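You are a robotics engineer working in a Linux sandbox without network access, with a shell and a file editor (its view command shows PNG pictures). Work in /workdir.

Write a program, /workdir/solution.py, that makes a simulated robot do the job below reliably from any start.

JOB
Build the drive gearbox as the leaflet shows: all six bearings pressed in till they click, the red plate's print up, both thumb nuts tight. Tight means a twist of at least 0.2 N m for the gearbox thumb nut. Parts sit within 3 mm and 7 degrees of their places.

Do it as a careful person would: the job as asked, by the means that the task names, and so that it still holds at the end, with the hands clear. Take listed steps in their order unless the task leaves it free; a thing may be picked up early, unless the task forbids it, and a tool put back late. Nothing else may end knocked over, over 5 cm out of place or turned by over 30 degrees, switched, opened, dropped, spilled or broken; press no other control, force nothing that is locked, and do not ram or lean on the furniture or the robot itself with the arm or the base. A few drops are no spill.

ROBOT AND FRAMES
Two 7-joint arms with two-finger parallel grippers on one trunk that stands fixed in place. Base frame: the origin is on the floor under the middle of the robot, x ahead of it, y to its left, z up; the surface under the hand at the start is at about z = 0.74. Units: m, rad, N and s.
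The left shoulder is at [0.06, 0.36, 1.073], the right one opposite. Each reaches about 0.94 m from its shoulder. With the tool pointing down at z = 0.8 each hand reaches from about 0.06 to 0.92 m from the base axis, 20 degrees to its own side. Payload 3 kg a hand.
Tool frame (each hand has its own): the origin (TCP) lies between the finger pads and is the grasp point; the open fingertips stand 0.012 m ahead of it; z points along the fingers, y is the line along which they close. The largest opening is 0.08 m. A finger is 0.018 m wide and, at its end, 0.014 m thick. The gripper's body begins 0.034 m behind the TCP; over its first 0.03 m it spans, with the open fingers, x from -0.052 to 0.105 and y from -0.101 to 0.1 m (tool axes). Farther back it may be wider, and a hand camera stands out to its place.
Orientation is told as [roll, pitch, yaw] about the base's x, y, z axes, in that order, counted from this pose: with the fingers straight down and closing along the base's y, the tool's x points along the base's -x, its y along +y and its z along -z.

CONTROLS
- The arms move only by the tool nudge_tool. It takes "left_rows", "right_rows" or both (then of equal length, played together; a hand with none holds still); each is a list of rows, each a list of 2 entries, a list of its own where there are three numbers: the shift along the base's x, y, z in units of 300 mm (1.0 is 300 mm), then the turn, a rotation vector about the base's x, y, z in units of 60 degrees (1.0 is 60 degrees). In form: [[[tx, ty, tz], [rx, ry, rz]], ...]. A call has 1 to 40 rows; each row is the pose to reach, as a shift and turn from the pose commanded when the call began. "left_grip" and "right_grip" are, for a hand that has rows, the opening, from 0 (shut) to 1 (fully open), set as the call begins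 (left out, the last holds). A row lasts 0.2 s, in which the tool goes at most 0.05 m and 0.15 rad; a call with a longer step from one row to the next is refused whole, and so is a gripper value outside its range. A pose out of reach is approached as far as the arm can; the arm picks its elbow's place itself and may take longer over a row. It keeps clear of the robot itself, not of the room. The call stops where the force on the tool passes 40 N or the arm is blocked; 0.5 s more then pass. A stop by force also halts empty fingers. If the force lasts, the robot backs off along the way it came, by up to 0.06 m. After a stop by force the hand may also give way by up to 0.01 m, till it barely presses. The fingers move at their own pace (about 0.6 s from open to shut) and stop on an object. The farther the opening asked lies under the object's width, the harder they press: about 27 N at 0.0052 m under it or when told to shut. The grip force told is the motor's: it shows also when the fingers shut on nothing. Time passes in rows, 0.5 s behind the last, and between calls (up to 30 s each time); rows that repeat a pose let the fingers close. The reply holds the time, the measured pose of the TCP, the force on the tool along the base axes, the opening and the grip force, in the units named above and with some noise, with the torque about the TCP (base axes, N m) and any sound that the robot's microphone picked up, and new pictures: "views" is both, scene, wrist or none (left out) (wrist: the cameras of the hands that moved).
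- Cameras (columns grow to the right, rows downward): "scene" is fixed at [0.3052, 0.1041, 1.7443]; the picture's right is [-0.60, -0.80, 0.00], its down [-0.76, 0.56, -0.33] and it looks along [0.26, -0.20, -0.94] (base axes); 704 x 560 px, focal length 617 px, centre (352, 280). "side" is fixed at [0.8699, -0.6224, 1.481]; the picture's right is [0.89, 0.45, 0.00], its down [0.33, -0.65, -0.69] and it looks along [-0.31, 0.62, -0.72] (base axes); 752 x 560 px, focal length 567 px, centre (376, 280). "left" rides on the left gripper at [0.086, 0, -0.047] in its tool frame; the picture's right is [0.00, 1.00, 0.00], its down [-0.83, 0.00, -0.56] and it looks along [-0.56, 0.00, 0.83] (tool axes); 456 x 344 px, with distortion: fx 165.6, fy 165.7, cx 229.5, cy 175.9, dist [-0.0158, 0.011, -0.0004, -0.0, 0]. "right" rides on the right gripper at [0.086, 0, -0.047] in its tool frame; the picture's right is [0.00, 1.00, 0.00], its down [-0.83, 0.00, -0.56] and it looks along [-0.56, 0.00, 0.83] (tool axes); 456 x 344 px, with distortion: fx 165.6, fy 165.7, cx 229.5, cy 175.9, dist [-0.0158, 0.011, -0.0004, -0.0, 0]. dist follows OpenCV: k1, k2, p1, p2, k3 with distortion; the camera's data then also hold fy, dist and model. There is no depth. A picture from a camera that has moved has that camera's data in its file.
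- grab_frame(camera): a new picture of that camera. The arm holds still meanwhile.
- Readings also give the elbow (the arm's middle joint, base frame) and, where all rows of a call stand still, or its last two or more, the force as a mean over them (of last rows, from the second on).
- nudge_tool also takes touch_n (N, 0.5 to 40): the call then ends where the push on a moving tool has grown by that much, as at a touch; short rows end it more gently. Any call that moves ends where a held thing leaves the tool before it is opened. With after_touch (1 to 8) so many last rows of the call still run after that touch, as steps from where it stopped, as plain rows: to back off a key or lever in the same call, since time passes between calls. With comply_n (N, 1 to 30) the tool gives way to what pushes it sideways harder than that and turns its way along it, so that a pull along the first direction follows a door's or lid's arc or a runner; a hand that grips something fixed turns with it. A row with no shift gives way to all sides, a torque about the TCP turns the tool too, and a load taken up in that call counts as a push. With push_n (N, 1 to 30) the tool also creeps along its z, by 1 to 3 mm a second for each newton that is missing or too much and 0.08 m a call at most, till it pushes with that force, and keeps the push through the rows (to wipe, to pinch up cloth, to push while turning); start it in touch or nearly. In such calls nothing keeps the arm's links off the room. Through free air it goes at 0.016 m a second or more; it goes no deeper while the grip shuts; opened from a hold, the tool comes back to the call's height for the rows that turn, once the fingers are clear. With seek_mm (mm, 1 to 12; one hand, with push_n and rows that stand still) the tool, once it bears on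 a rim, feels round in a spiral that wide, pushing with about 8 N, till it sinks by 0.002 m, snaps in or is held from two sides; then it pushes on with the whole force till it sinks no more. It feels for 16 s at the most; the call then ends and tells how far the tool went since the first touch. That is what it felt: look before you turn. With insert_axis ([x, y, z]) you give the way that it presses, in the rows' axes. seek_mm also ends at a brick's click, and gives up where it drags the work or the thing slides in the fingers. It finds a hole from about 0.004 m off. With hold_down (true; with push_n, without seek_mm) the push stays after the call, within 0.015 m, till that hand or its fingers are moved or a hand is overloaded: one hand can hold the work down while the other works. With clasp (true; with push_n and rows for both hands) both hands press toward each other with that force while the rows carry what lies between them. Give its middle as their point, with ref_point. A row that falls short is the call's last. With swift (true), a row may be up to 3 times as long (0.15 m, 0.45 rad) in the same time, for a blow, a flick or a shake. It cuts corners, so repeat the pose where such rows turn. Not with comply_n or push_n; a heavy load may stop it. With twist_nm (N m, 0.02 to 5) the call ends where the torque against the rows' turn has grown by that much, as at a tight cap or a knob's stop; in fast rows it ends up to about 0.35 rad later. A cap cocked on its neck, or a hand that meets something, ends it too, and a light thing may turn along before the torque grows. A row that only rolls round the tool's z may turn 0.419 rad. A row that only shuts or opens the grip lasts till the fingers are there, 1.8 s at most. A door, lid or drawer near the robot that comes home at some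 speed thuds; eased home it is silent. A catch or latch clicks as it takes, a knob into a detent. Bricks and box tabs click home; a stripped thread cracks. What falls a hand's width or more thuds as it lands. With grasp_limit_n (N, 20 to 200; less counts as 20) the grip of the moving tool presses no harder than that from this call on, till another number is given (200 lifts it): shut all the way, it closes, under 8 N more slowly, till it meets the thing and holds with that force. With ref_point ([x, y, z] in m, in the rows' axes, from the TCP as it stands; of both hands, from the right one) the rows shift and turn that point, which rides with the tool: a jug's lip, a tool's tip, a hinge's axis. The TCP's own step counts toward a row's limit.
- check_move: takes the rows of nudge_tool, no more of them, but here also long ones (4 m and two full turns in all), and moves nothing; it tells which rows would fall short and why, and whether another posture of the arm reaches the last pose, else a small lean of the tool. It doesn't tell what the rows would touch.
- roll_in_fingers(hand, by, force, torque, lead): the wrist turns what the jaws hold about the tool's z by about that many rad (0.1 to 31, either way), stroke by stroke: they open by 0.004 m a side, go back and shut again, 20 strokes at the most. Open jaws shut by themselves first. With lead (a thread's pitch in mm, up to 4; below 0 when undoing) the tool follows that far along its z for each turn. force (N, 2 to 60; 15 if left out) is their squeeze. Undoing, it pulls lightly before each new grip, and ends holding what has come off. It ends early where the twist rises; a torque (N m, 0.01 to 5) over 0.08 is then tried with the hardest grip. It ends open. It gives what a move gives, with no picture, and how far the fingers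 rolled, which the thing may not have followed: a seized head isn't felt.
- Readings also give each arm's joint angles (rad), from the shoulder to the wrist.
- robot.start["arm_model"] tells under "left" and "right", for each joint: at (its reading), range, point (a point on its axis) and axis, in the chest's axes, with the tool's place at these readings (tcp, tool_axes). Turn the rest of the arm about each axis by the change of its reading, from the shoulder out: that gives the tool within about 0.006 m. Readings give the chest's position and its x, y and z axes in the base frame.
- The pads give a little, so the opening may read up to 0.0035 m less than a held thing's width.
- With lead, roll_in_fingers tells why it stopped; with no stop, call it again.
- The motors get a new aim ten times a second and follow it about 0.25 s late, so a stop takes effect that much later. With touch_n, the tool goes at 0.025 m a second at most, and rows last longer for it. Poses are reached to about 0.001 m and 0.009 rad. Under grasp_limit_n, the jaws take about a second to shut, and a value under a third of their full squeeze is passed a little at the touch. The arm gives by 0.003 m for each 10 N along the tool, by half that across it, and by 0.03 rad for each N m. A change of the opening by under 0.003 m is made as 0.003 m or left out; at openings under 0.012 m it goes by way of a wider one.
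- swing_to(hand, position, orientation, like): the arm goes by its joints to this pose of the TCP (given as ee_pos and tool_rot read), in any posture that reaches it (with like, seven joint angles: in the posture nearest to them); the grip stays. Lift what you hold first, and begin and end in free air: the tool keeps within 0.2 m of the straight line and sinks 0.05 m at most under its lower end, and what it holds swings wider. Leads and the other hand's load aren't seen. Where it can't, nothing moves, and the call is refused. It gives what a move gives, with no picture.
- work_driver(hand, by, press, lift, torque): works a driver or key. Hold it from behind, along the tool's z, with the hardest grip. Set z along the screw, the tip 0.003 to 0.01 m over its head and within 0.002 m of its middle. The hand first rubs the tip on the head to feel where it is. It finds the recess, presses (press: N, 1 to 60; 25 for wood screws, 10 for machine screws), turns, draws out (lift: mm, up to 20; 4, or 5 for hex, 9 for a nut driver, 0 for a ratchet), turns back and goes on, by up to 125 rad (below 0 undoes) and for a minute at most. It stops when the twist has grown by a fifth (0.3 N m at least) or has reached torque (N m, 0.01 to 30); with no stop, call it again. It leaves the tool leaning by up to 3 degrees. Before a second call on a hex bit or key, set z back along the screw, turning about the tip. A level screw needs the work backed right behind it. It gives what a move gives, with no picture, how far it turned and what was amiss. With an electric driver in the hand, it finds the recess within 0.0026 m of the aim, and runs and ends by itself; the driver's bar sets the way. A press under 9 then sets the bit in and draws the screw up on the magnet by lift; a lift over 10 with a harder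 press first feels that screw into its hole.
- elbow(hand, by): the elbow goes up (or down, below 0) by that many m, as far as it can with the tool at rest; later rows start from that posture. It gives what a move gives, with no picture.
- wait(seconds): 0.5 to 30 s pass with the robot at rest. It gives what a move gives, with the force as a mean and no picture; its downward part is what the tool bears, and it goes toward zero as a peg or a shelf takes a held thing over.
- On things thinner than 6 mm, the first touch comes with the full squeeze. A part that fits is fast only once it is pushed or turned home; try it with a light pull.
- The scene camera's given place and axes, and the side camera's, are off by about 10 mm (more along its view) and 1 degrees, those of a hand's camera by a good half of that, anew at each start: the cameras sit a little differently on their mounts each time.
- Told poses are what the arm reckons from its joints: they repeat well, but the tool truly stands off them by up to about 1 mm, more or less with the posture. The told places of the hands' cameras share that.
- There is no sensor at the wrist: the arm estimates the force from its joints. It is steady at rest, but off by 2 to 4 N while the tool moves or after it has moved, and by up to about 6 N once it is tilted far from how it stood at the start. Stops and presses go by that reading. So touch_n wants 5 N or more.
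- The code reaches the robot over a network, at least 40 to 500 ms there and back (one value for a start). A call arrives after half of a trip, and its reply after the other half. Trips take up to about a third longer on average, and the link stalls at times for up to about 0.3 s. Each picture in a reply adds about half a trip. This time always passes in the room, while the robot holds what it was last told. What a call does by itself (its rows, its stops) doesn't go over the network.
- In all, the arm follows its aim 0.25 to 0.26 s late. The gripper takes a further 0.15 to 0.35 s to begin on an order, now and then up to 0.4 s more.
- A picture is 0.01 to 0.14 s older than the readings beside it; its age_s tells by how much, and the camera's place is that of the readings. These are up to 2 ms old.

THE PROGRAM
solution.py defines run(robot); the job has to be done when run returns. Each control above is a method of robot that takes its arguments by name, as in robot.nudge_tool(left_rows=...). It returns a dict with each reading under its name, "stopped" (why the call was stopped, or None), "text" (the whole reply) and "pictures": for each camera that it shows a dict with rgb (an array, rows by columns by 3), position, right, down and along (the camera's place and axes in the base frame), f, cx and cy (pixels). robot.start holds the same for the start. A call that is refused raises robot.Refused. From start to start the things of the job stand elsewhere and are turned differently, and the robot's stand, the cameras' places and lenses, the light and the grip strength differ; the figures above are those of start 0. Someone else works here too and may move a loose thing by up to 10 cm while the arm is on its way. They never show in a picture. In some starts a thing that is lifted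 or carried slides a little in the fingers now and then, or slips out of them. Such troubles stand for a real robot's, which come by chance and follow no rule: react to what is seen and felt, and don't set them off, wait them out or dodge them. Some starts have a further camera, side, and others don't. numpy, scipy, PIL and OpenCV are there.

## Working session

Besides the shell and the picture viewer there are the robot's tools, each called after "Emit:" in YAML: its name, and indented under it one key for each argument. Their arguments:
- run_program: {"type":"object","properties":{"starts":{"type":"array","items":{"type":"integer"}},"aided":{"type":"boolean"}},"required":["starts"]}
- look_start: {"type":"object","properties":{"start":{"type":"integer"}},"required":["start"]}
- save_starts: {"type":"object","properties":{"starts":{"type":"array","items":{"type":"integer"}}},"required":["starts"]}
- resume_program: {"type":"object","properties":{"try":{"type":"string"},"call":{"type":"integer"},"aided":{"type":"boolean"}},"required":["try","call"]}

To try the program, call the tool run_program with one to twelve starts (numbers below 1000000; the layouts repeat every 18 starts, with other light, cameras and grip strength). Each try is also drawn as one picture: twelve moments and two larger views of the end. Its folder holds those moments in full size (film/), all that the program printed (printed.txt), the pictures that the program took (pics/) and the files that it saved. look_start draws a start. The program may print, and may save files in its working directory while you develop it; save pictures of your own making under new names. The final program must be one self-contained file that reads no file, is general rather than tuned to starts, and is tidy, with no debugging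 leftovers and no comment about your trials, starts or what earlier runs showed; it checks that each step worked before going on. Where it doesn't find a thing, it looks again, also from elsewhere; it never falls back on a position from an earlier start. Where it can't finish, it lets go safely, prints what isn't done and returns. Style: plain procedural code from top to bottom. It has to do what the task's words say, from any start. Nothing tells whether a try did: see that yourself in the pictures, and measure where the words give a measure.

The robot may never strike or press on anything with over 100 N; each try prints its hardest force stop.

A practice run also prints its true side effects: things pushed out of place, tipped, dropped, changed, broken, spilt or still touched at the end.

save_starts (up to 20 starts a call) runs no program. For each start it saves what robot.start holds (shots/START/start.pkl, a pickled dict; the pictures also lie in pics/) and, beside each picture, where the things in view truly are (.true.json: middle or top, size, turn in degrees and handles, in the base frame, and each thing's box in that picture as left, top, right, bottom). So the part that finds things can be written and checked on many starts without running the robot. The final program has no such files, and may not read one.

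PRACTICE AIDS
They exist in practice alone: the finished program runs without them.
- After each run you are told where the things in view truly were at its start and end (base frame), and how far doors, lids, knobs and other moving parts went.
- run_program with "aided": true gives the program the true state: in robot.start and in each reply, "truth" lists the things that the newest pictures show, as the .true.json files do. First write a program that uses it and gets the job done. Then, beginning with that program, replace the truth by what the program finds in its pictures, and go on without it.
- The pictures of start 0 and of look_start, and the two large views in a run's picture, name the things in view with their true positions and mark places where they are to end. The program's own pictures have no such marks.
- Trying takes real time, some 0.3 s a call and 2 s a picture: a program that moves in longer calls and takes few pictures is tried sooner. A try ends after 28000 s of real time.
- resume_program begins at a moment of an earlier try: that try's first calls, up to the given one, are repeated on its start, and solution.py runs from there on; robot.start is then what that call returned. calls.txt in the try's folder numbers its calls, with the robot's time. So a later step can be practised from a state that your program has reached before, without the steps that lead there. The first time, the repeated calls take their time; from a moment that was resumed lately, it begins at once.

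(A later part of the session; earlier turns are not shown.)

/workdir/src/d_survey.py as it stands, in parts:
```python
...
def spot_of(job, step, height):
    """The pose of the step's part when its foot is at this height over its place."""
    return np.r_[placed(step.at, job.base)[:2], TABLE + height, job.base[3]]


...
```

Emit:
run_program:
  starts: [239,243]

```text
start 239: the program ran to its end; ended at 263 s after 182 calls; force stops 0; side effects: none; picture: runs/034_start239/film.png
truly, at the start (base frame, m): gearbox base middle [0.59, 0.065, 0.771], turned -90.0 degrees; front plate middle [0.747, 0.046, 0.757], turned -102.0 degrees; short gear shaft middle [0.635, 0.352, 0.764], turned -127.0 degrees; short gear shaft middle [0.434, 0.277, 0.764], turned -112.0 degrees; long gear shaft middle [0.744, 0.304, 0.78], turned -86.0 degrees; small black gear middle [0.796, -0.134, 0.746], turned 1.0 degrees; large black gear middle [0.382, -0.098, 0.746], turned -75.0 degrees; small bronze gear middle [0.762, -0.2, 0.746], turned 82.0 degrees; large bronze gear middle [0.635, -0.111, 0.746], turned 114.0 degrees; white spacer middle [0.525, -0.045, 0.747], turned 81.0 degrees; white spacer middle [0.49, -0.235, 0.747], turned -82.0 degrees; blue standoff middle [0.53, 0.121, 0.755], turned -131.0 degrees; blue standoff middle [0.526, 0.196, 0.755], turned -129.0 degrees; gearbox bearing middle [0.85, 0.346, 0.745], turned 6.0 degrees; gearbox bearing middle [0.468, -0.108, 0.745], turned -22.0 degrees; gearbox bearing middle [0.599, 0.238, 0.745], turned 32.0 degrees
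truly, at the end (base frame, m): gearbox base middle [0.59, 0.065, 0.771], turned -90.0 degrees; front plate middle [0.747, 0.046, 0.757], turned -102.0 degrees; short gear shaft middle [0.635, 0.352, 0.764], turned -127.0 degrees; short gear shaft middle [0.59, 0.108, 0.77], turned -84.0 degrees; long gear shaft middle [0.59, 0.026, 0.78], turned -111.0 degrees; small black gear middle [0.796, -0.134, 0.746], turned 1.0 degrees; large black gear middle [0.382, -0.098, 0.746], turned -75.0 degrees; small bronze gear middle [0.762, -0.2, 0.746], turned 82.0 degrees; large bronze gear middle [0.635, -0.111, 0.746], turned 114.0 degrees; white spacer middle [0.525, -0.045, 0.747], turned 81.0 degrees; white spacer middle [0.49, -0.235, 0.747], turned -82.0 degrees; blue standoff middle [0.53, 0.121, 0.755], turned -131.0 degrees; blue standoff middle [0.526, 0.196, 0.755], turned -129.0 degrees; gearbox bearing middle [0.85, 0.346, 0.745], turned 6.0 degrees; gearbox bearing middle [0.468, -0.108, 0.745], turned -22.0 degrees; gearbox bearing middle [0.59, 0.108, 0.752], turned -32.0 degrees
ands could not be broadcast together with shapes (4,) (6,)

start 243: the program ran to its end; ended at 259 s after 166 calls; force stops 1, the hardest at 40 N; side effects: none; picture: runs/034_start243/film.png
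truly, at the start (base frame, m): gearbox base middle [0.483, -0.242, 0.771], turned -3.0 degrees; front plate middle [0.764, -0.013, 0.757], turned -81.0 degrees; short gear shaft middle [0.57, 0.059, 0.764], turned -121.0 degrees; short gear shaft middle [0.628, 0.092, 0.764], turned -13.0 degrees; long gear shaft middle [0.65, 0.232, 0.78], turned -86.0 degrees; small black gear middle [0.54, 0.015, 0.746], turned -3.0 degrees; large black gear middle [0.389, -0.092, 0.746], turned -85.0 degrees; small bronze gear middle [0.446, 0.065, 0.746], turned -143.0 degrees; large bronze gear middle [0.709, -0.237, 0.746], turned 168.0 degrees; white spacer middle [0.528, -0.07, 0.747], turned -42.0 degrees; white spacer middle [0.614, -0.249, 0.747], turned 8.0 degrees; blue standoff middle [0.745, 0.145, 0.755], turned -92.0 degrees; blue standoff middle [0.597, -0.176, 0.755], turned -98.0 degrees; gearbox bearing middle [0.561, 0.156, 0.745], turned -103.0 degrees; gearbox bearing middle [0.614, 0.011, 0.745], turned -82.0 degrees; gearbox bearing middle [0.593, -0.071, 0.745], turned -164.0 degrees
truly, at the end (base frame, m): gearbox base middle [0.483, -0.242, 0.771], turned -3.0 degrees; front plate middle [0.764, -0.013, 0.757], turned -81.0 degrees; short gear shaft middle [0.44, -0.239, 0.77], turned 34.0 degrees; short gear shaft middle [0.628, 0.092, 0.764], turned -13.0 degrees; long gear shaft middle [0.521, -0.244, 0.78], turned -94.0 degrees; small black gear middle [0.54, 0.015, 0.746], turned -3.0 degrees; large black gear middle [0.389, -0.092, 0.746], turned -85.0 degrees; small bronze gear middle [0.446, 0.065, 0.746], turned -143.0 degrees; large bronze gear middle [0.709, -0.237, 0.746], turned 168.0 degrees; white spacer middle [0.528, -0.07,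 0.747], turned -42.0 degrees; white spacer middle [0.614, -0.249, 0.747], turned 8.0 degrees; blue standoff middle [0.745, 0.145, 0.755], turned -92.0 degrees; blue standoff middle [0.597, -0.176, 0.755], turned -98.0 degrees; gearbox bearing middle [0.44, -0.239, 0.752], turned 172.0 degrees; gearbox bearing middle [0.614, 0.011, 0.745], turned -82.0 degrees; gearbox bearing middle [0.593, -0.071, 0.745], turned -164.0 degrees
ands could not be broadcast together with shapes (4,) (6,)
```

```bash
cd /workdir; grep -n "def press_again" -A45 src/f_handle.py; cat dev/x9.py; ls runs | tail -5; grep -h "FORCED" runs/034_*/out.txt
```

```text
240:def press_again(job):
241-    """Presses on the shafts and the bearings, the nearest first, till what has sprung out has clicked again."""
242-    hand = nearest_hand(job, job.base)
243-    yaw = min(yaws_at(hand, job.base, 37)[2:-2], key=lambda yaw: abs(np.sin(yaw - job.base[3])))
244-    steps = [step for step in job.done if 'shaft' in step.kind
245-             or step.kind == 'bearing' and (step.seat > 0.02 or not shaft_at(job, step))]
246-    for step in sorted(steps, key=lambda step: np.hypot(*(spot_of(job, step, 0) - job.aim[hand])[:2])):
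247-        travel(job, hand, tool(spot_of(job, step, 0.11), yaw), opening=0)
248-        fit_base(job, hand_view(job, hand))
249-        press(job, step)
250-        rise(job)
251-        if loose_bearings(job) <= 0:
252-            return
253-    print('Not sure: a bearing was heard to spring out, but not to click again.')
254-    job.snaps += loose_bearings(job)
255-
256-
257-def tighten(job, step):
258-    """Turns the nut down its stud stroke by stroke, and on till the fingers slip round it."""
259-    hand, width = job.busy, KIT['nut'].width
260-    axis, points = at_height(job.aim[hand], TABLE + step.seat + 19 * MM), obstacles(job)
261-    yaws = yaws_at(hand, axis, 49)
262-    nearest = abs(yaws - axis[3]).argmin()
263-    runs, _ = ndimage.label([k == nearest or clearance(points, tool(axis, yaw), width + 8 * MM) > MM
264-                             for k, yaw in enumerate(yaws)])
265-    least, greatest = yaws[runs == runs[nearest]][[0, -1]]
266-    idle, loaded = [], []
267-
268-    def turn(by, speed):
269-        pose = job.aim[hand] - [0, 0, 2 * MM * (job.turned < 2 * np.pi), 0, 0, 0]
270-        move(job, hand, (pose, NEAR / 2), (pose - [0, 0, 0, by, 0, 0], NEAR), turn_rate=speed)
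271-        if abs(job.read[hand + '_grip_width'] - width) > 3 * MM:
272-            raise Setback('the nut is not between the fingers')
273-        job.turned += by
274-        return job.read[hand + '_wrist_torque'][2]
275-
276-    def regrip(yaw, deeper=0.0):
277-        move(job, hand, (where(job, hand), NEAR), opening=width + 8 * MM, rest=2)
278-        idle.append(job.read[hand + '_wrist_torque'][2])
279-        poses = [tool(axis, job.aim[hand][3]), tool(axis, yaw), tool(axis[:3] - [0, 0, deeper], yaw)]
280-        move(job, hand, *[(pose, NEAR) for pose in poses], turn_rate=2.0)
281-        move(job, hand, opening=0)
282-
283-    while job.turned < FREE_TURNS - 0.01 or not idle:
284-        idle.append(turn(np.clip(job.aim[hand][3] - least, 0, max(FREE_TURNS - job.turned, 0)), 2.0))
285-        regrip(greatest)

# experiment: short leaflet, forced pops
LEAFLET[:] = [LEAFLET[k] for k in (0, 2, 3, 5, 6, 8)]
_finish = finish
def _pop(job, step):
    hand = job.busy
    yaw = min(yaws_at(hand, job.base, 73)[2:-2], key=lambda yaw: abs(np.cos(yaw - job.base[3])))
    z = TABLE + step.seat + KIT[step.kind].height - 1 * MM
    pose = tool(spot_of(job, step, z - TABLE), yaw)
    travel(job, hand, at_height(pose, 0.85), 0.02)
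    settle(job, hand, pose, 0.6 * MM)
    set_fingers(job, hand, 0)
    pops, pose = job.pops, job.aim[hand]
    for k in range(1, 9):
        a = 0.025 * k
        move(job, hand, (pose + np.r_[about_z(yaw) @ [0, -(z - 0.752) * a, -0.3 * MM * k], 0, 0, a], SLOW), turn_rate=0.1)
        if job.pops > pops: break
    _log('FORCED pop', job.pops > pops, k)
    set_fingers(job, hand, 0.025)
    move(job, hand, (at_height(pose, 0.85), NEAR))
    if job.pops == pops: job.pops += 1
def finish(job, step):
    _finish(job, step)
    if step.kind == 'long shaft': _pop(job, step)
    if step.kind == 'small black gear': _pop(job, LEAFLET[2])
    if step.kind == 'spacer': _pop(job, LEAFLET[3])
033_start239
033_start241
033_start243
034_start239
034_start243
 259.4      FORCED pop True 4
 255.4      FORCED pop True 6
```

```bash
cd /workdir; python - <<'E'
p='src/f_handle.py'
s=open(p).read()
a="np.hypot(*(spot_of(job, step, 0) - job.aim[hand])[:2])"
b="np.hypot(*(spot_of(job, step, 0)[:2] - job.aim[hand][:2]))"
assert a in s
open(p,'w').write(s.replace(a,b))
E
sed -n 150,256p src/f_handle.py; cat /tmp/cfg8.py; ./build.sh dev /tmp/cfg8.py dev/x9.py
```

```text
        if contrast > 0.1 and np.hypot(*(tip - foot)[:2]) < 2 * MM:
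            target[:2] = tip[:2]
    return target


def enter(job, step, target, yaw):
    """Gets the held part's foot past the rim or the tip at the entry of its place."""
    hand, offset = job.busy, job.held.offset
    twist = wrapped(target[3] - yaw - offset[3]) if step.kind == 'plate' else 0
    target = np.r_[target[:3], yaw + offset[3] + twist]
    pose = tool_for(offset, target, 0)
    depth = min(5.5 * MM, step.entry - step.release + 1.5 * MM)
    within = (0.35 if 'stud' in step.spot or step.kind == 'plate' else 0.6) * MM
    entered = pose[2] - depth + (2.2 * MM if depth > 4 * MM else 5.5 * MM)
    travel(job, hand, at_height(pose, pose[2] + HEADROOM), margin=4 * MM)
    start = feel_down(job, hand, pose[2] + 4 * MM)
    start += 2 * MM * (start > pose[2] + 5.5 * MM)
    for shift in SEARCH if step.kind in ('bearing', 'plate') else SEARCH[:2]:
        aside = np.r_[about_z(pose[3])[:2, :2] @ shift, 0, 0, 0, 0]
        settle(job, hand, at_height(pose, start) + aside, within, NEAR / 2)
        z = feel_down(job, hand, pose[2] - depth)
        if z > entered and step.kind not in ('bearing', 'plate'):
            z = feel_round(job, hand, 4)
        check_grip(job)
        if z < entered:
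            return True
        start = z + 2 * MM
        move(job, hand, (at_height(job.aim[hand], start), NEAR / 2))
    return False


def slide_home(job, step):
    """Lowers the entered part to where it is let go, turning it where a hexagon holds it up."""
    hand = job.busy
    lift = TABLE - job.held.offset[2]
    bottom = step.release - (1.5 * MM if step.release == step.seat else 0)
    yaw, here = job.aim[hand][3], where(job, hand)
    if shaft_at(job, step) and step.entry > step.release + 0.01:   # it was aimed at the tip, and the shaft may lean
        shift = (spot_of(job, step, 0) - held_pose(job, here))[:2]
        shift *= 1.5 * MM / max(np.hypot(*shift), 1.5 * MM)
        settle(job, hand, tool([*here[:2] + shift, job.aim[hand][2]], yaw), 0.6 * MM, NEAR / 2)
    for attempt in range(20):
        foot = feel_down(job, hand, lift + bottom) - lift
        check_grip(job)
        on_shoulder = is_hexagonal(step.kind) and foot > SHOULDER - 4 * MM
        if foot < step.release + 2.5 * MM or (attempt > 2 and not on_shoulder):
            break
        pose = tool([*job.aim[hand][:2], lift + foot - 2.5 * MM], yaw)
        if attempt < 3:
            turn = np.array([0, 0, 0, SWEEP if on_shoulder else 0.05, 0, 0])
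            move(job, hand, *[(pose + way * turn, SLOW) for way in (0, 1, -1)], turn_rate=0.4)
            move(job, hand, (pose, SLOW))
        else:
            # The shaft turns along, so the gear is lifted off it for each small turn.
            pose = at_height(job.aim[hand], lift + foot + 2 * MM)
            move(job, hand, (pose, NEAR / 2), (tool(pose, yaw + SWEEP * (attempt - 11) / 8), NEAR))
    return foot < max(step.release + 3 * MM, min(step.entry, SHOULDER if is_hexagonal(step.kind) else 1) - 4 * MM)


def press(job, step):
    """Presses on a bearing or a shaft in its place till there is a click; returns how high it stood over its seat."""
    hand, snaps = job.busy, job.snaps
    top = TABLE + step.seat + KIT[step.kind].height + TIPS
    pose = tool(spot_of(job, step, top - TABLE), job.aim[hand][3])
    move(job, hand, (at_height(pose, max(job.aim[hand][2], top + 12 * MM)), NEAR))
    set_fingers(job, hand, 0 if step.seat < 0.02 else 14 * MM)
    settle(job, hand, at_height(pose, top + 9 * MM), MM)
    z = feel_down(job, hand, top - 2 * MM)
    if step.kind == 'bearing' and 4 * MM < z - top < 8 * MM:   # it hangs on the rim, and is rubbed into its hole
        z = feel_round(job, hand, 2)
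    for depth in (10, 12.5, 15, 17, 19):
        if job.snaps > snaps or z > top + 4 * MM or job.read[hand + '_contact_force'][2] > 35:
            break
        move(job, hand, (at_height(job.aim[hand], where(job, hand)[2] - depth * MM), SLOW), rest=2, touch_n=40)
    move(job, hand, (at_height(job.aim[hand], z + 5 * MM), NEAR / 2))
    return z - top


def press_bearing(job, step):
    """Presses the bearing that lies in its hole till it clicks."""
    snaps = job.snaps
    height = press(job, step)
    if job.snaps == snaps and loose_bearings(job) >= 0:
        job.unheard += height < 2 * MM
        if job.unheard < 3:
            raise Setback(f'the bearing at {step.spot} did not click')
        print(f'Not sure: the bearing at {step.spot} is down, but no click was heard.')
        job.snaps += 1


def press_again(job):
    """Presses on the shafts and the bearings, the nearest first, till what has sprung out has clicked again."""
    hand = nearest_hand(job, job.base)
    yaw = min(yaws_at(hand, job.base, 37)[2:-2], key=lambda yaw: abs(np.sin(yaw - job.base[3])))
    steps = [step for step in job.done if 'shaft' in step.kind
             or step.kind == 'bearing' and (step.seat > 0.02 or not shaft_at(job, step))]
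    for step in sorted(steps, key=lambda step: np.hypot(*(spot_of(job, step, 0)[:2] - job.aim[hand][:2]))):
        travel(job, hand, tool(spot_of(job, step, 0.11), yaw), opening=0)
        fit_base(job, hand_view(job, hand))
        press(job, step)
        rise(job)
        if loose_bearings(job) <= 0:
            return
    print('Not sure: a bearing was heard to spring out, but not to click again.')
    job.snaps += loose_bearings(job)


_CAP = 600
unused globals []
long lines 1
2096 solution.py
```

Emit:
run_program:
  starts: [239,243]

```text
start 239: the program ran to its end; ended at 457 s after 307 calls; force stops 2, the hardest at 41 N; side effects: none; picture: runs/035_start239/film.png
truly, at the start (base frame, m): gearbox base middle [0.59, 0.065, 0.771], turned -90.0 degrees; front plate middle [0.747, 0.046, 0.757], turned -102.0 degrees; short gear shaft middle [0.635, 0.352, 0.764], turned -127.0 degrees; short gear shaft middle [0.434, 0.277, 0.764], turned -112.0 degrees; long gear shaft middle [0.744, 0.304, 0.78], turned -86.0 degrees; small black gear middle [0.796, -0.134, 0.746], turned 1.0 degrees; large black gear middle [0.382, -0.098, 0.746], turned -75.0 degrees; small bronze gear middle [0.762, -0.2, 0.746], turned 82.0 degrees; large bronze gear middle [0.635, -0.111, 0.746], turned 114.0 degrees; white spacer middle [0.525, -0.045, 0.747], turned 81.0 degrees; white spacer middle [0.49, -0.235, 0.747], turned -82.0 degrees; blue standoff middle [0.53, 0.121, 0.755], turned -131.0 degrees; blue standoff middle [0.526, 0.196, 0.755], turned -129.0 degrees; gearbox bearing middle [0.85, 0.346, 0.745], turned 6.0 degrees; gearbox bearing middle [0.468, -0.108, 0.745], turned -22.0 degrees; gearbox bearing middle [0.599, 0.238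, 0.745], turned 32.0 degrees
truly, at the end (base frame, m): gearbox base middle [0.591, 0.071, 0.771], turned -90.0 degrees; front plate middle [0.747, 0.046, 0.757], turned -102.0 degrees; short gear shaft middle [0.635, 0.352, 0.764], turned -127.0 degrees; short gear shaft middle [0.591, 0.114, 0.77], turned -91.0 degrees; long gear shaft middle [0.591, 0.033, 0.779], turned -83.0 degrees; small black gear middle [0.591, 0.114, 0.763], turned 89.0 degrees; large black gear middle [0.382, -0.098, 0.746], turned -75.0 degrees; small bronze gear middle [0.762, -0.2, 0.746], turned 82.0 degrees; large bronze gear middle [0.635, -0.111, 0.746], turned 114.0 degrees; white spacer middle [0.525, -0.045, 0.747], turned 81.0 degrees; white spacer middle [0.591, 0.033, 0.763], turned 157.0 degrees; blue standoff middle [0.53, 0.121, 0.755], turned -131.0 degrees; blue standoff middle [0.526, 0.196, 0.755], turned -129.0 degrees; gearbox bearing middle [0.85, 0.346, 0.745], turned 6.0 degrees; gearbox bearing middle [0.468, -0.108, 0.745], turned -22.0 degrees; gearbox bearing middle [0.591, 0.033, 0.752], turned 31.0 degrees

start 243: the program ran to its end; ended at 400 s after 250 calls; force stops 1, the hardest at 40 N; side effects: none; picture: runs/035_start243/film.png
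truly, at the start (base frame, m): gearbox base middle [0.483, -0.242, 0.771], turned -3.0 degrees; front plate middle [0.764, -0.013, 0.757], turned -81.0 degrees; short gear shaft middle [0.57, 0.059, 0.764], turned -121.0 degrees; short gear shaft middle [0.628, 0.092, 0.764], turned -13.0 degrees; long gear shaft middle [0.65, 0.232, 0.78], turned -86.0 degrees; small black gear middle [0.54, 0.015, 0.746], turned -3.0 degrees; large black gear middle [0.389, -0.092, 0.746], turned -85.0 degrees; small bronze gear middle [0.446, 0.065, 0.746], turned -143.0 degrees; large bronze gear middle [0.709, -0.237, 0.746], turned 168.0 degrees; white spacer middle [0.528, -0.07, 0.747], turned -42.0 degrees; white spacer middle [0.614, -0.249, 0.747], turned 8.0 degrees; blue standoff middle [0.745, 0.145, 0.755], turned -92.0 degrees; blue standoff middle [0.597, -0.176, 0.755], turned -98.0 degrees; gearbox bearing middle [0.561, 0.156, 0.745], turned -103.0 degrees; gearbox bearing middle [0.614, 0.011, 0.745], turned -82.0 degrees; gearbox bearing middle [0.593, -0.071, 0.745], turned -164.0 degrees
truly, at the end (base frame, m): gearbox base middle [0.484, -0.242, 0.771], turned -3.0 degrees; front plate middle [0.764, -0.013, 0.757], turned -81.0 degrees; short gear shaft middle [0.441, -0.239, 0.77], turned 0.0 degrees; short gear shaft middle [0.628, 0.092, 0.764], turned -13.0 degrees; long gear shaft middle [0.523, -0.244, 0.779], turned -98.0 degrees; small black gear middle [0.441, -0.239, 0.763], turned -60.0 degrees; large black gear middle [0.389, -0.092, 0.746], turned -85.0 degrees; small bronze gear middle [0.446, 0.065, 0.746], turned -143.0 degrees; large bronze gear middle [0.709, -0.237, 0.746], turned 168.0 degrees; white spacer middle [0.528, -0.07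, 0.747], turned -42.0 degrees; white spacer middle [0.523, -0.244, 0.763], turned -98.0 degrees; blue standoff middle [0.745, 0.145, 0.755], turned -92.0 degrees; blue standoff middle [0.597, -0.176, 0.755], turned -98.0 degrees; gearbox bearing middle [0.441, -0.239, 0.752], turned 174.0 degrees; gearbox bearing middle [0.614, 0.011, 0.745], turned -82.0 degrees; gearbox bearing middle [0.593, -0.071, 0.745], turned -164.0 degrees
```

```bash
cd /workdir; for d in runs/035_*; do echo == $d; grep -E "FORCED|heard|PRINT|DONE|Setback|SETBACK|Trace" $d/out.txt | cut -c1-170; cat $d/printed.txt | tail -5; done
```

```text
== runs/035_start239
 117.8          . l 4 {'touch_n': 40} [591.  106.9 769.6] [   0.    0. -782.] F [-8.8  8.  28.7] T-0.06 w0.0 g23 q [ 0.7 -0.9  0.7  0.2] ['heard: snap']
 122.2    DONE 1 bearing@IN []
 153.6          . l 4 {'touch_n': 40} [592.2  26.  769.9] [    2.    -2. -1316.] F [-4.9  5.9 26.5] T-0.20 w0.0 g24 q [ 0.8 -0.9  0.8 -0.2] ['heard: snap']
 158.1    DONE 2 bearing@OUT []
 185.9    DONE 3 short shaft@IN []
 226.8      FORCED pop False 8
 231.2    DONE 4 long shaft@OUT []
 269.4    PRINT Not sure: a bearing was heard to spring out, but not to click again.
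 330.4      . r 2  [590.3 119.3 792.9] [  199.     2. -3138.] F [-0.3 -3.7  4.9] T-0.04 w13.0 g32 q [ 0.9 -1.1  1.3 -1.9] ['heard: pop']
 331.4      FORCED pop True 8
 335.3    DONE 5 small black gear@IN []
 346.9      . r 5 {'touch_n': 40} [591.4 113.4 806.4] [  -4.   -2. 1613.] F [-1.9 -3.  18.6] T-0.05 w0.0 g25 q [ 0.8 -0.9  1.  -0.5] ['heard: snap']
 410.4      FORCED pop False 8
 414.1    DONE 6 spacer@OUT []
 451.7    PRINT Not sure: a bearing was heard to spring out, but not to click again.
== runs/035_start243
 131.5          . l 4 {'touch_n': 40} [ 439.5 -241.3  768.9] [    2.     5. -2941.] F [-5.2  6.5 29.2] T0.06 w0.0 g25 q [ 1.  -1.1  1.1 -1.4] ['heard: snap']
 136.3    DONE 1 bearing@IN []
 175.1          . r 9 {'touch_n': 40} [ 521.5 -245.3  769.1] [  0.   0. 201.] F [-6.7 -2.9 25.1] T0.10 w0.0 g25 q [ 0.5 -0.8  0.4  0.6] ['heard: snap']
 180.4    DONE 2 bearing@OUT []
 212.1    DONE 3 short shaft@IN []
 261.5      . l 2  [ 515.2 -243.9  811.4] [   96.     2. -1626.] F [ 2.3 -2.1  4. ] T0.07 w8.4 g36 q [ 0.8 -1.   1.1 -0.3] ['heard: pop']
 262.5      FORCED pop True 4
 262.5      . l 2  [ 514.7 -243.7  809.5] [   96.     2. -1626.] F [ 1.1  1.1 -0.1] T0.07 w24.6 g0 q [ 0.8 -1.   1.1 -0.3] ['heard: snap']
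 265.6    DONE 4 long shaft@OUT []
 313.8      . l 2  [ 436.7 -238.8  793.3] [   75.     4. -1630.] F [1.6 0.2 3.2] T-0.01 w12.7 g36 q [ 0.8 -1.   1.  -0.1] ['heard: pop']
 314.8      FORCED pop True 3
 314.8      . l 2  [ 436.9 -238.8  791.9] [   75.     4. -1630.] F [-0.4  0.6 -0.1] T0.02 w24.8 g0 q [ 0.8 -1.   1.  -0.1] ['heard: snap']
 318.4    DONE 5 small black gear@IN []
 375.7      . r 2  [ 530.1 -245.4  812. ] [ 125.    5. 1539.] F [-2.5 -0.2  6.8] T-0.03 w8.6 g36 q [ 0.5 -0.3  0.6 -1.1] ['heard: pop']
 376.7      FORCED pop True 5
 380.3    DONE 6 spacer@OUT []
 389.9      . r 9 {'touch_n': 40} [ 523.2 -245.5  824.4] [   0.    7. 3073.] F [ 2.   1.5 -1.2] T-0.02 w0.0 g0 q [ 0.7 -0.6  0.5 -2.4] ['heard: snap', 'stopped in row 7 (
```

```bash
cd /workdir; cp -r src dev/src_ctx12; wc -l src/*; cat src/a_head.py src/b_vision.py
```

```text
   194 src/a_head.py
   215 src/b_vision.py
   179 src/b_wander.py
   306 src/c_motion.py
   323 src/d_survey.py
   208 src/e_plan.py
   350 src/f_handle.py
   139 src/f_strays.py
    78 src/g_run.py
  1992 total
"""Builds the drive gearbox of the leaflet with two arms, the scene camera and the hand cameras."""
from itertools import product
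from types import SimpleNamespace

import cv2
import numpy as np
from scipy import ndimage
from scipy.optimize import least_squares
from scipy.sparse import csr_matrix
from scipy.sparse.csgraph import dijkstra
from scipy.spatial import cKDTree
from scipy.spatial.transform import Rotation

MM = 0.001
TABLE, NEAR_EDGE = 0.74, 0.325
RACK, STAND = 0.747, 0.754   # the heights at which the long shaft and the plate are laid out


# ---------------------------------------------------------------- the kit
# A shape is an array of upright rounded boxes, one a row: x, y, half length and half width of
# the straight sides, corner radius, bottom, top. A row without height is a line on a face.

def disc(radius, bottom, top=None, x=0.0, y=0.0):
    return [x, y, 0, 0, radius, bottom, bottom if top is None else top]


def shape(*rows):
    return np.array(rows, float).reshape(-1, 7) * MM


def ring_part(colour, radius, height, bore, width, hold=14.7):
    return SimpleNamespace(colour=colour, radius=radius * MM, height=height * MM, bore=bore * MM,
                           width=width * MM, hold=hold * MM,
                           shape=shape(disc(radius, 0, height), disc(bore, height)))


def shaft_part(height, hold):
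    return SimpleNamespace(colour='grey', radius=7.3 * MM, height=height * MM, bore=0.0,
                           width=12.7 * MM, hold=hold * MM,
                           shape=shape(disc(4.75, 0, 10.5), disc(6.8, 10.5, 36), disc(4.75, 36, height - 0.6),
                                       disc(4.2, height)))


# width: between the fingers; hold: height of the TCP over the part's foot when it is gripped
KIT = {
    'bearing': ring_part('grey', 15.7, 9, 4.85, 30.3, hold=14.5),
    'short shaft': shaft_part(48, hold=37),
    'long shaft': shaft_part(66, hold=40),
    'small black gear': ring_part('dark', 12.5, 12, 6.85, 23.3),
    'large black gear': ring_part('dark', 27.5, 12, 6.85, 54.3),
    'small bronze gear': ring_part('bronze', 15, 12, 6.85, 28.6),
    'large bronze gear': ring_part('bronze', 25, 12, 6.85, 49.2),
    'spacer': ring_part('light', 10.5, 13.5, 6.85, 19.6),
    'standoff': ring_part('blue', 7.8, 29.4, 3.15, 15.0, hold=28),
    'nut': ring_part('green', 12.6, 13.2, 3.15, 24.4, hold=17.5),
}
KIT['bearing'].shape = shape(disc(14.25, 0, 7), disc(15.7, 7, 9), disc(11.7, 9), disc(9.2, 9), disc(4.85, 9))
KIT['nut'].shape = shape(disc(8, 0, 4.5), disc(12.6, 4.5, 13.2), disc(2.9, 13.2))

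# The frames of the base and of the plate lie in the middle hole, with x toward OUT.
SPOTS = {'IN': (-40.5, 0), 'MID': (0, 0), 'OUT': (40.5, 0), 'IN stud': (-75.8, -14), 'OUT stud': (82.2, 14)}
HOLES, STUDS = ('IN', 'MID', 'OUT'), ('IN stud', 'OUT stud')
KIT['base'] = SimpleNamespace(
    colour='dark', height=14 * MM,
    shape=shape([2.3, 0, 91, 30, 6, 6, 14], *[disc(14.35, 14, None, *SPOTS[s]) for s in HOLES],
                *[disc(2.6, 14, 63.3, *SPOTS[s]) for s in STUDS]))
KIT['plate'] = SimpleNamespace(
    colour='red', height=6 * MM, width=16.8 * MM, hold=13.9 * MM,
    shape=shape([3.2, 0, 88, 23, 6, 0, 6], *[disc(14.2, 6, None, *SPOTS[s]) for s in HOLES],
                *[disc(2.85, 6, None, *SPOTS[s]) for s in STUDS]))


def step(kind, spot, entry, release, seat):
    """Heights of the part's foot: where it first meets its place, is let go, and ends."""
    return SimpleNamespace(kind=kind, spot=spot, at=np.array([*SPOTS[spot], 0]) * MM,
                           entry=entry * MM, release=release * MM, seat=seat * MM)


LEAFLET = [
    *[step('bearing', spot, 14, 12, 7.5) for spot in HOLES],
    step('short shaft', 'IN', 16.5, 6, 6),
    step('short shaft', 'MID', 16.5, 6, 6),
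    step('long shaft', 'OUT', 16.5, 6, 6),
    step('small black gear', 'IN', 54, 16.5, 16.5),
    step('large black gear', 'MID', 54, 16.5, 16.5),
    step('spacer', 'OUT', 72, 29, 16.5),
    step('spacer', 'IN', 54, 28.5, 28.5),
    step('small bronze gear', 'MID', 54, 28.5, 28.5),
    step('large bronze gear', 'OUT', 72, 30, 30),
    *[step('standoff', spot, 63.3, 14, 14) for spot in STUDS],
    step('plate', 'MID', 63.3, 56, 43.4),
    step('bearing', 'IN', 54, 48, 43),
    step('bearing', 'MID', 54, 48, 43),
    step('bearing', 'OUT', 72, 48, 43),
    *[step('nut', spot, 63.3, 56.5, 49.4) for spot in STUDS],
]
SHOULDER = 42 * MM   # where the hexagon of a seated shaft ends
ONE_WAY_UP = ('bearing', 'short shaft', 'long shaft', 'plate', 'nut')


# ---------------------------------------------------------------- geometry
# A pose is x, y, z of the foot, and yaw.

def about_z(angle):
    return Rotation.from_euler('z', angle).as_matrix()


def about_y(angle):
    return Rotation.from_euler('y', angle).as_matrix()


def wrapped(angle):
    return (angle + np.pi) % (2 * np.pi) - np.pi


def placed(points, pose):
    return np.asarray(points) @ about_z(pose[3]).T + pose[:3]


def outside(row, x, y):
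    """How far x, y lie outside the footprint of one row of a shape."""
    return np.hypot(np.maximum(abs(x - row[0]) - row[2], 0), np.maximum(abs(y - row[1]) - row[3], 0)) - row[4]


def rim(row):
    """Points round the footprint of one row of a shape, and their outward normals."""
    x, y, half_x, half_y, radius = row[:5]
    count = 4 * int(np.clip(radius / MM, 3, 12))
    angle = (np.arange(count) + 0.5) * 2 * np.pi / count
    normals = np.c_[np.cos(angle), np.sin(angle)]
    points = np.sign(normals) * [half_x, half_y] + radius * normals
    for normal in np.array([[1, 0], [-1, 0], [0, 1], [0, -1]]):
        along = abs(normal[::-1]) * [half_x, half_y]
        side = np.linspace(-along, along, int(along.sum() / MM)) + normal * [half_x + radius, half_y + radius]
        points, normals = np.vstack([points, side]), np.vstack([normals, np.tile(normal, (len(side), 1))])
    return points + [x, y], normals


def covers(solids, pose, points, margin):
    """Which points lie over or near the footprint of the solids at this pose."""
    x, y, _ = np.moveaxis((np.asarray(points) - pose[:3]) @ about_z(pose[3]), -1, 0)
    return np.min([outside(row, x, y) for row in solids], axis=0) < margin


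def shifted(solids, by):
    return solids + [by[0], by[1], 0, 0, 0, by[2], by[2]]


def tops(solids):
    """Points all over the tops of the solids."""
    points = []
    for row in solids[solids[:, 6] > solids[:, 5]]:
        reach = row[2:4] + row[4]
        x, y = np.mgrid[-reach[0]:reach[0]:4 * MM, -reach[1]:reach[1]:4 * MM].reshape(2, -1) + row[:2, None]
        xy = np.vstack([np.c_[x, y][outside(row, x, y) < 0], rim(row)[0]])
        points.append(np.c_[xy, np.full(len(xy), row[6])])
    return np.vstack(points)


def hidden(points, eye, solids):
    """Which points the solids hide from the eye."""
    result = np.zeros(len(points), bool)
    for row in solids[solids[:, 6] > solids[:, 5]]:
        low = np.maximum(points[:, 2] + 0.5 * MM, row[5])
        heights = np.linspace(low, row[6], 4 + int((row[6] - row[5]) / (2 * MM)))
        share = (heights - points[:, 2]) / (eye[2] - points[:, 2])
        x, y = (points[:, k] + share * (eye[k] - points[:, k]) for k in (0, 1))
        result |= (low < row[6]) & (outside(row, x, y) < -0.5 * MM).any(axis=0)
    return result


def contours(solids, eye):
    """Points on the edges of the solids that face the eye, and the edges' directions."""
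    points, tangents = [], []
    for row in solids:
        xy, normals = rim(row)
        along = np.c_[-normals[:, 1], normals[:, 0], np.zeros(len(xy))]
        points.append(np.c_[xy, np.full(len(xy), row[6])])
        tangents.append(along)
        if row[6] == row[5]:
            continue
        facing = np.sum((eye[:2] - xy) * normals, axis=1) > 0
        points.append(np.c_[xy, np.full(len(xy), row[5])][facing][::2])
        tangents.append(along[facing][::2])
        toward = eye[:2] - row[:2]
        if row[2] == 0 and np.hypot(*toward) > 2 * row[4]:
            heights = np.arange(row[5] + MM, row[6], 1.5 * MM)
            for side in (-1, 1):
                angle = np.arctan2(toward[1], toward[0]) + side * np.arccos(row[4] / np.hypot(*toward))
                foot = row[:2] + row[4] * np.array([np.cos(angle), np.sin(angle)])
                points.append(np.c_[np.tile(foot, (len(heights), 1)), heights])
                tangents.append(np.tile([0, 0, 1.0], (len(heights), 1)))
    return np.vstack(points), np.vstack(tangents)


# ---------------------------------------------------------------- seeing

def as_view(picture, error=np.zeros(6)):
    """A picture with its camera's pose, corrected by a shift and a turn in the camera's axes."""
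    u, _, vt = np.linalg.svd(np.array([picture['right'], picture['down'], picture['along']], float).T)
    axes = u @ vt
    return SimpleNamespace(picture=picture, eye=np.array(picture['position']) + axes @ error[:3],
                           axes=axes @ Rotation.from_rotvec(error[3:]).as_matrix(), tones=None, edges=None,
                           hand=np.zeros(picture['rgb'].shape[:2], np.uint8))


def project(view, points):
    picture = view.picture
    local = (np.asarray(points) - view.eye) @ view.axes
    depth = np.maximum(local[..., 2], MM)
    x, y = local[..., 0] / depth, local[..., 1] / depth
    k1, k2, p1, p2, k3 = picture.get('dist', (0, 0, 0, 0, 0))
    r2 = np.minimum(x * x + y * y, 4)
    radial = 1 + r2 * (k1 + r2 * (k2 + r2 * k3))
    x, y = (x * radial + 2 * p1 * x * y + p2 * (r2 + 2 * x * x),
            y * radial + 2 * p2 * x * y + p1 * (r2 + 2 * y * y))
    return np.stack([picture['f'] * x + picture['cx'], picture.get('fy', picture['f']) * y + picture['cy']], -1)


def in_picture(view, pixels, margin=2):
    rows, columns = view.picture['rgb'].shape[:2]
    return np.all((pixels >= margin) & (pixels <= [columns - 1 - margin, rows - 1 - margin]), axis=-1)


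def sample(image, pixels, method=cv2.INTER_LINEAR):
    return cv2.remap(image, pixels.astype(np.float32), None, method, borderMode=cv2.BORDER_REPLICATE)


def ramp(value, start, end):
    return np.clip((value - start) / (end - start), 0, 1)


def tones(view):
    """Log brightness, blueness and greenness of each pixel, less those of the table's wood."""
    if view.tones is None:
        log = np.log(cv2.GaussianBlur(view.picture['rgb'].astype(np.float32), (0, 0), 0.7) + 8)
        red, green, blue = log[..., 0], log[..., 1], log[..., 2]
        image = np.dstack([log.mean(axis=2), blue - red, green - (red + blue) / 2])
        some = image[::3, ::3].reshape(-1, 3)
        wood = np.array([0, -0.62, 0.1])
        for spread in (0.3, 0.15, 0.1):
            near = np.hypot(some[:, 1] - wood[1], 3 * (some[:, 2] - wood[2])) < spread
            wood = np.median(some[near], axis=0) if near.any() else wood
        view.tones = (image - wood).astype(np.float32)
    return view.tones


def colour_maps(some_tones, seen):
    """How much each pixel is of each colour of the kit."""
    bright, blue, green = np.moveaxis(some_tones, 2, 0)
    wood = seen & (abs(blue) < 0.1) & (abs(green) < 0.05)
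    bright = bright - (np.median(bright[wood]) if wood.mean() > 0.1 else 0)
    maps = {'green': ramp(green, 0.15, 0.3) * ramp(blue, 0, 0.2),
            'red': ramp(green, -0.16, -0.28) * ramp(blue, -0.05, -0.2),
            'bronze': ramp(blue, -0.08, -0.2) * ramp(green, 0.04, 0.1)}
    maps['blue'] = ramp(blue, 0.58, 0.8) * (1 - maps['green'])
    coloured = np.max(list(maps.values()), axis=0)
    maps['grey'] = ramp(blue, 0.08, 0.3) * (1 - coloured)
    maps['dark'] = np.maximum(maps['grey'] * ramp(bright, -0.1, -0.35), ramp(bright, -0.7, -1.0) * (1 - coloured))
    maps['light'] = maps['grey'] * ramp(bright, -0.6, -0.3)
    maps['thing'] = np.max([coloured, maps['grey'], maps['dark']], axis=0)
    maps = {name: (image * seen).astype(np.float32) for name, image in maps.items()}
    return dict(maps, bright=bright.astype(np.float32), warmth=-blue, seen=seen)


def top_view(view, middle, half, z, step):
    """The level plane at height z round `middle`, as maps of each colour; rows run along x."""
    x, y = (middle[k] + step * np.arange(-round(half[k] / step), round(half[k] / step) + 1) for k in (0, 1))
    pixels = project(view, np.stack(np.broadcast_arrays(x[:, None], y[None, :], z), -1))
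    return dict(colour_maps(sample(tones(view), pixels), in_picture(view, pixels)), x=x, y=y)


def mean_over(image, mask):
    return cv2.filter2D(image, -1, (mask / mask.sum()).astype(np.float32), borderType=cv2.BORDER_REPLICATE)


def match_part(view, kind, middle, half, foot, step=MM):
    """How well an upright part of this kind fits at each place within `half` of `middle`."""
    part = KIT[kind]
    top = foot + part.height
    circles = []
    for row in part.shape[part.shape[:, 6] > part.shape[:, 5]]:
        for z in np.linspace(row[5], row[6], 8):
            scale = (view.eye[2] - top) / (view.eye[2] - foot - z)
            circles.append([*((np.array(middle[:2]) - view.eye[:2]) * (scale - 1)), row[4] * scale])
    circles = np.array(circles)
    margin = int((np.abs(circles[:, :2]).max() + part.radius + 6 * MM) / step) + 1
    x, y = np.mgrid[-margin:margin + 1, -margin:margin + 1] * step
    radius = np.hypot(x, y)
    off_body = np.min([np.hypot(x - c[0], y - c[1]) - c[2] for c in circles], axis=0)
    maps = top_view(view, middle, [half + margin * step] * 2, top, step)
    if 'shaft' in kind:
        shoulder = circles[15]
        off_shoulder = np.hypot(x - shoulder[0], y - shoulder[1]) - shoulder[2]
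        off_journal = np.min([np.hypot(x - c[0], y - c[1]) - c[2] for c in circles[16:]], axis=0)
        around = (off_body > 1.5 * MM) & (np.minimum(off_shoulder, off_journal) < 5 * MM)
        score = (0.6 * mean_over(maps['grey'], radius < 4 * MM)
                 + 0.4 * mean_over(maps['grey'], (off_shoulder < 0) & (off_journal > 0))
                 - mean_over(maps['thing'], around))
    else:
        face = (radius > part.bore + 0.5 * MM) & (radius < part.radius - MM)
        score = (mean_over(maps[part.colour], face)
                 - mean_over(maps['thing'], (off_body > 2 * MM) & (off_body < 5 * MM)))
        score -= 0.3 * (1 - mean_over(maps[part.colour], face & (radius > part.radius - 3 * MM)))
        if part.colour in ('grey', 'dark'):
            rings = (abs(radius - 7 * MM) < MM) | (abs(radius - 13.7 * MM) < MM)
            seal = mean_over(maps['bright'], rings) - mean_over(maps['bright'], abs(radius - 10.4 * MM) < MM)
            score *= ramp(seal, -0.05, 0.15) if kind == 'bearing' else 1
    inner = slice(margin, -margin)
    return score[inner, inner], maps['x'][inner], maps['y'][inner]


def edges(view):
    """Edge strength across each of eight directions, as eight pictures one under the other."""
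    if view.edges is None:
        rgb = cv2.GaussianBlur(view.picture['rgb'].astype(np.float32), (0, 0), 0.6) + 8
        colour = cv2.GaussianBlur(rgb, (0, 0), 1.5)
        colour /= np.linalg.norm(colour, axis=2, keepdims=True)
        level = cv2.GaussianBlur(np.linalg.norm(rgb, axis=2), (0, 0), 6)[..., None]
        slopes = []
        for dx, dy in ((1, 0), (0, 1)):
            slope = cv2.Sobel(rgb, -1, dx, dy, scale=1 / 8) / level
            slopes.append(3 * slope - 2 * colour * np.sum(slope * colour, axis=2, keepdims=True))
        xx, xy, yy = (np.sum(slopes[i] * slopes[j], axis=2) for i, j in ((0, 0), (0, 1), (1, 1)))
        layers = []
        for angle in np.arange(8) * np.pi / 8:
            c, s = float(np.cos(angle)), float(np.sin(angle))
            strength = np.sqrt(np.maximum(c * c * xx + 2 * c * s * xy + s * s * yy, 0))
            layers.append(strength / (strength + 0.12))
        view.edges = np.vstack(layers)
    return view.edges


def align(view, solids, pose, spread, others=shape()):
    """Moves the pose by up to `spread` till the edges of the solids lie on those of the picture.

    `others` are solids in the same frame that only hide. Returns the pose and how much stronger
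    the edges are on the contours than just beside them.
    """
    pose, spread = np.array(pose, float), np.array(spread, float)
    rows = view.picture['rgb'].shape[0]
    free = np.flatnonzero(spread)
    for coarse in (True, False):
        eye = (view.eye - pose[:3]) @ about_z(pose[3])
        points, tangents = contours(solids, eye)
        pixels = project(view, placed(points, pose))
        keep = in_picture(view, pixels, 6) & ~hidden(points, eye, np.vstack([solids, others]))
        keep &= sample(view.hand, pixels[None])[0] == 0
        if keep.sum() < 12:
            return pose, 0.0
        points, tangents, pixels = points[keep], tangents[keep], pixels[keep]
        along = project(view, placed(points + 1e-4 * tangents, pose)) - pixels
        across = np.arctan2(along[:, 0], -along[:, 1])
        layer = np.c_[np.zeros(len(points)), np.round(across * 8 / np.pi) % 8 * rows]
        rates = np.array([(project(view, placed(points, pose + 1e-5 * np.eye(4)[k])) - pixels) / 1e-5 for k in free])
        pixel_step = 1 / np.percentile(np.linalg.norm(rates, axis=2), 90, axis=1)
        move = np.zeros(len(free))
        for step, counts in ([(1.0, np.minimum(np.ceil(spread[free] / pixel_step), 14))] if coarse else
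                             [(size, [2] * len(free)) for size in (0.6, 0.25, 0.1)]):
            ranges = [np.arange(-n, n + 1) * step * size for n, size in zip(counts, pixel_step)]
            tries = move + np.stack(np.meshgrid(*ranges), -1).reshape(-1, len(free))
            method = cv2.INTER_LINEAR if coarse else cv2.INTER_CUBIC
            scores = [sample(edges(view), np.clip(pixels + np.tensordot(some, rates, 1), 0, [1e4, rows - 1]) + layer,
                             method).mean(axis=1) for some in np.array_split(tries, 1 + len(tries) // 2000)]
            move = tries[np.concatenate(scores).argmax()]
        pose[free] += move
    offsets = np.array([0, -3, 3])[:, None, None] * np.c_[np.cos(across), np.sin(across)]
    on, *beside = sample(edges(view), pixels + np.tensordot(move, rates, 1) + offsets + layer).mean(axis=1)
    return pose, float(on - np.mean(beside))


def find_part(view, kind, guess, within):
    """The pose of an upright part of this kind near the guess, and its score by colour and edges."""
    score, x, y = match_part(view, kind, guess, within, guess[2])
    i, j = np.unravel_index(score.argmax(), score.shape)
    pose, contrast = align(view, KIT[kind].shape, [x[i], y[j], guess[2], 0], [1.5 * MM, 1.5 * MM, 0, 0])
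    if 'gear' in kind:   # a glint spoils a gear's colour, but not its edges
        other, sharper = align(view, KIT[kind].shape, [*guess[:3], 0], [7 * MM, 7 * MM, 0, 0])
        if sharper > contrast + 0.02 or score[i, j] < 0.55:
            return (other, 9 * sharper) if sharper > contrast else (pose, 9 * contrast)
    return pose, float(score[i, j]) + 2 * contrast


def match_outline(image, step, outline, holes=False, margin=0):
    """The cell and the angle at which an outline best covers a map's high values, and its score."""
    reach = int((np.hypot(*outline[2:4]) + outline[4] + 11 * MM) / step) + 1
    x, y = np.mgrid[-reach:reach + 1, -reach:reach + 1] * step
    matches = []
    for angle in np.radians(np.arange(0, 180, 3)):
        u, v = x * np.cos(angle) + y * np.sin(angle), y * np.cos(angle) - x * np.sin(angle)
        off = outside(outline, u + outline[0], v)
        face = (off < -2 * MM) & ~(holes & (abs(u) < 60 * MM) & (abs(v) < 16 * MM))
        score = mean_over(image, face) - mean_over(image, (off > 4 * MM) & (off < 11 * MM))
        score = score[margin:len(score) - margin, margin:score.shape[1] - margin]
        matches.append((np.add(np.unravel_index(score.argmax(), score.shape), margin), angle, float(score.max())))
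    return max(matches, key=lambda match: match[2])


def find_slab(view, kind, guess, within, colours=()):
    """The pose of the base or the plate near the guess, and its score."""
    slab, step = KIT[kind], 2.5 * MM
    outline, margin = slab.shape[0], int(0.115 / step)
    maps = top_view(view, guess, [within + margin * step] * 2, guess[2] + slab.height, step)
    image = np.max([maps[colour] for colour in (slab.colour, *colours)], axis=0)
    (i, j), yaw, score = match_outline(image, step, outline, True, margin)
    middle = [maps['x'][i], maps['y'][j], guess[2]]
    fits = [align(view, slab.shape, [*placed([-outline[0], 0, 0], [*middle, turn]), turn],
                  [7 * MM, 7 * MM, 0, 0.06]) for turn in (yaw, yaw - np.pi)]
    return max(fits, key=lambda fit: fit[1])[0], score
```

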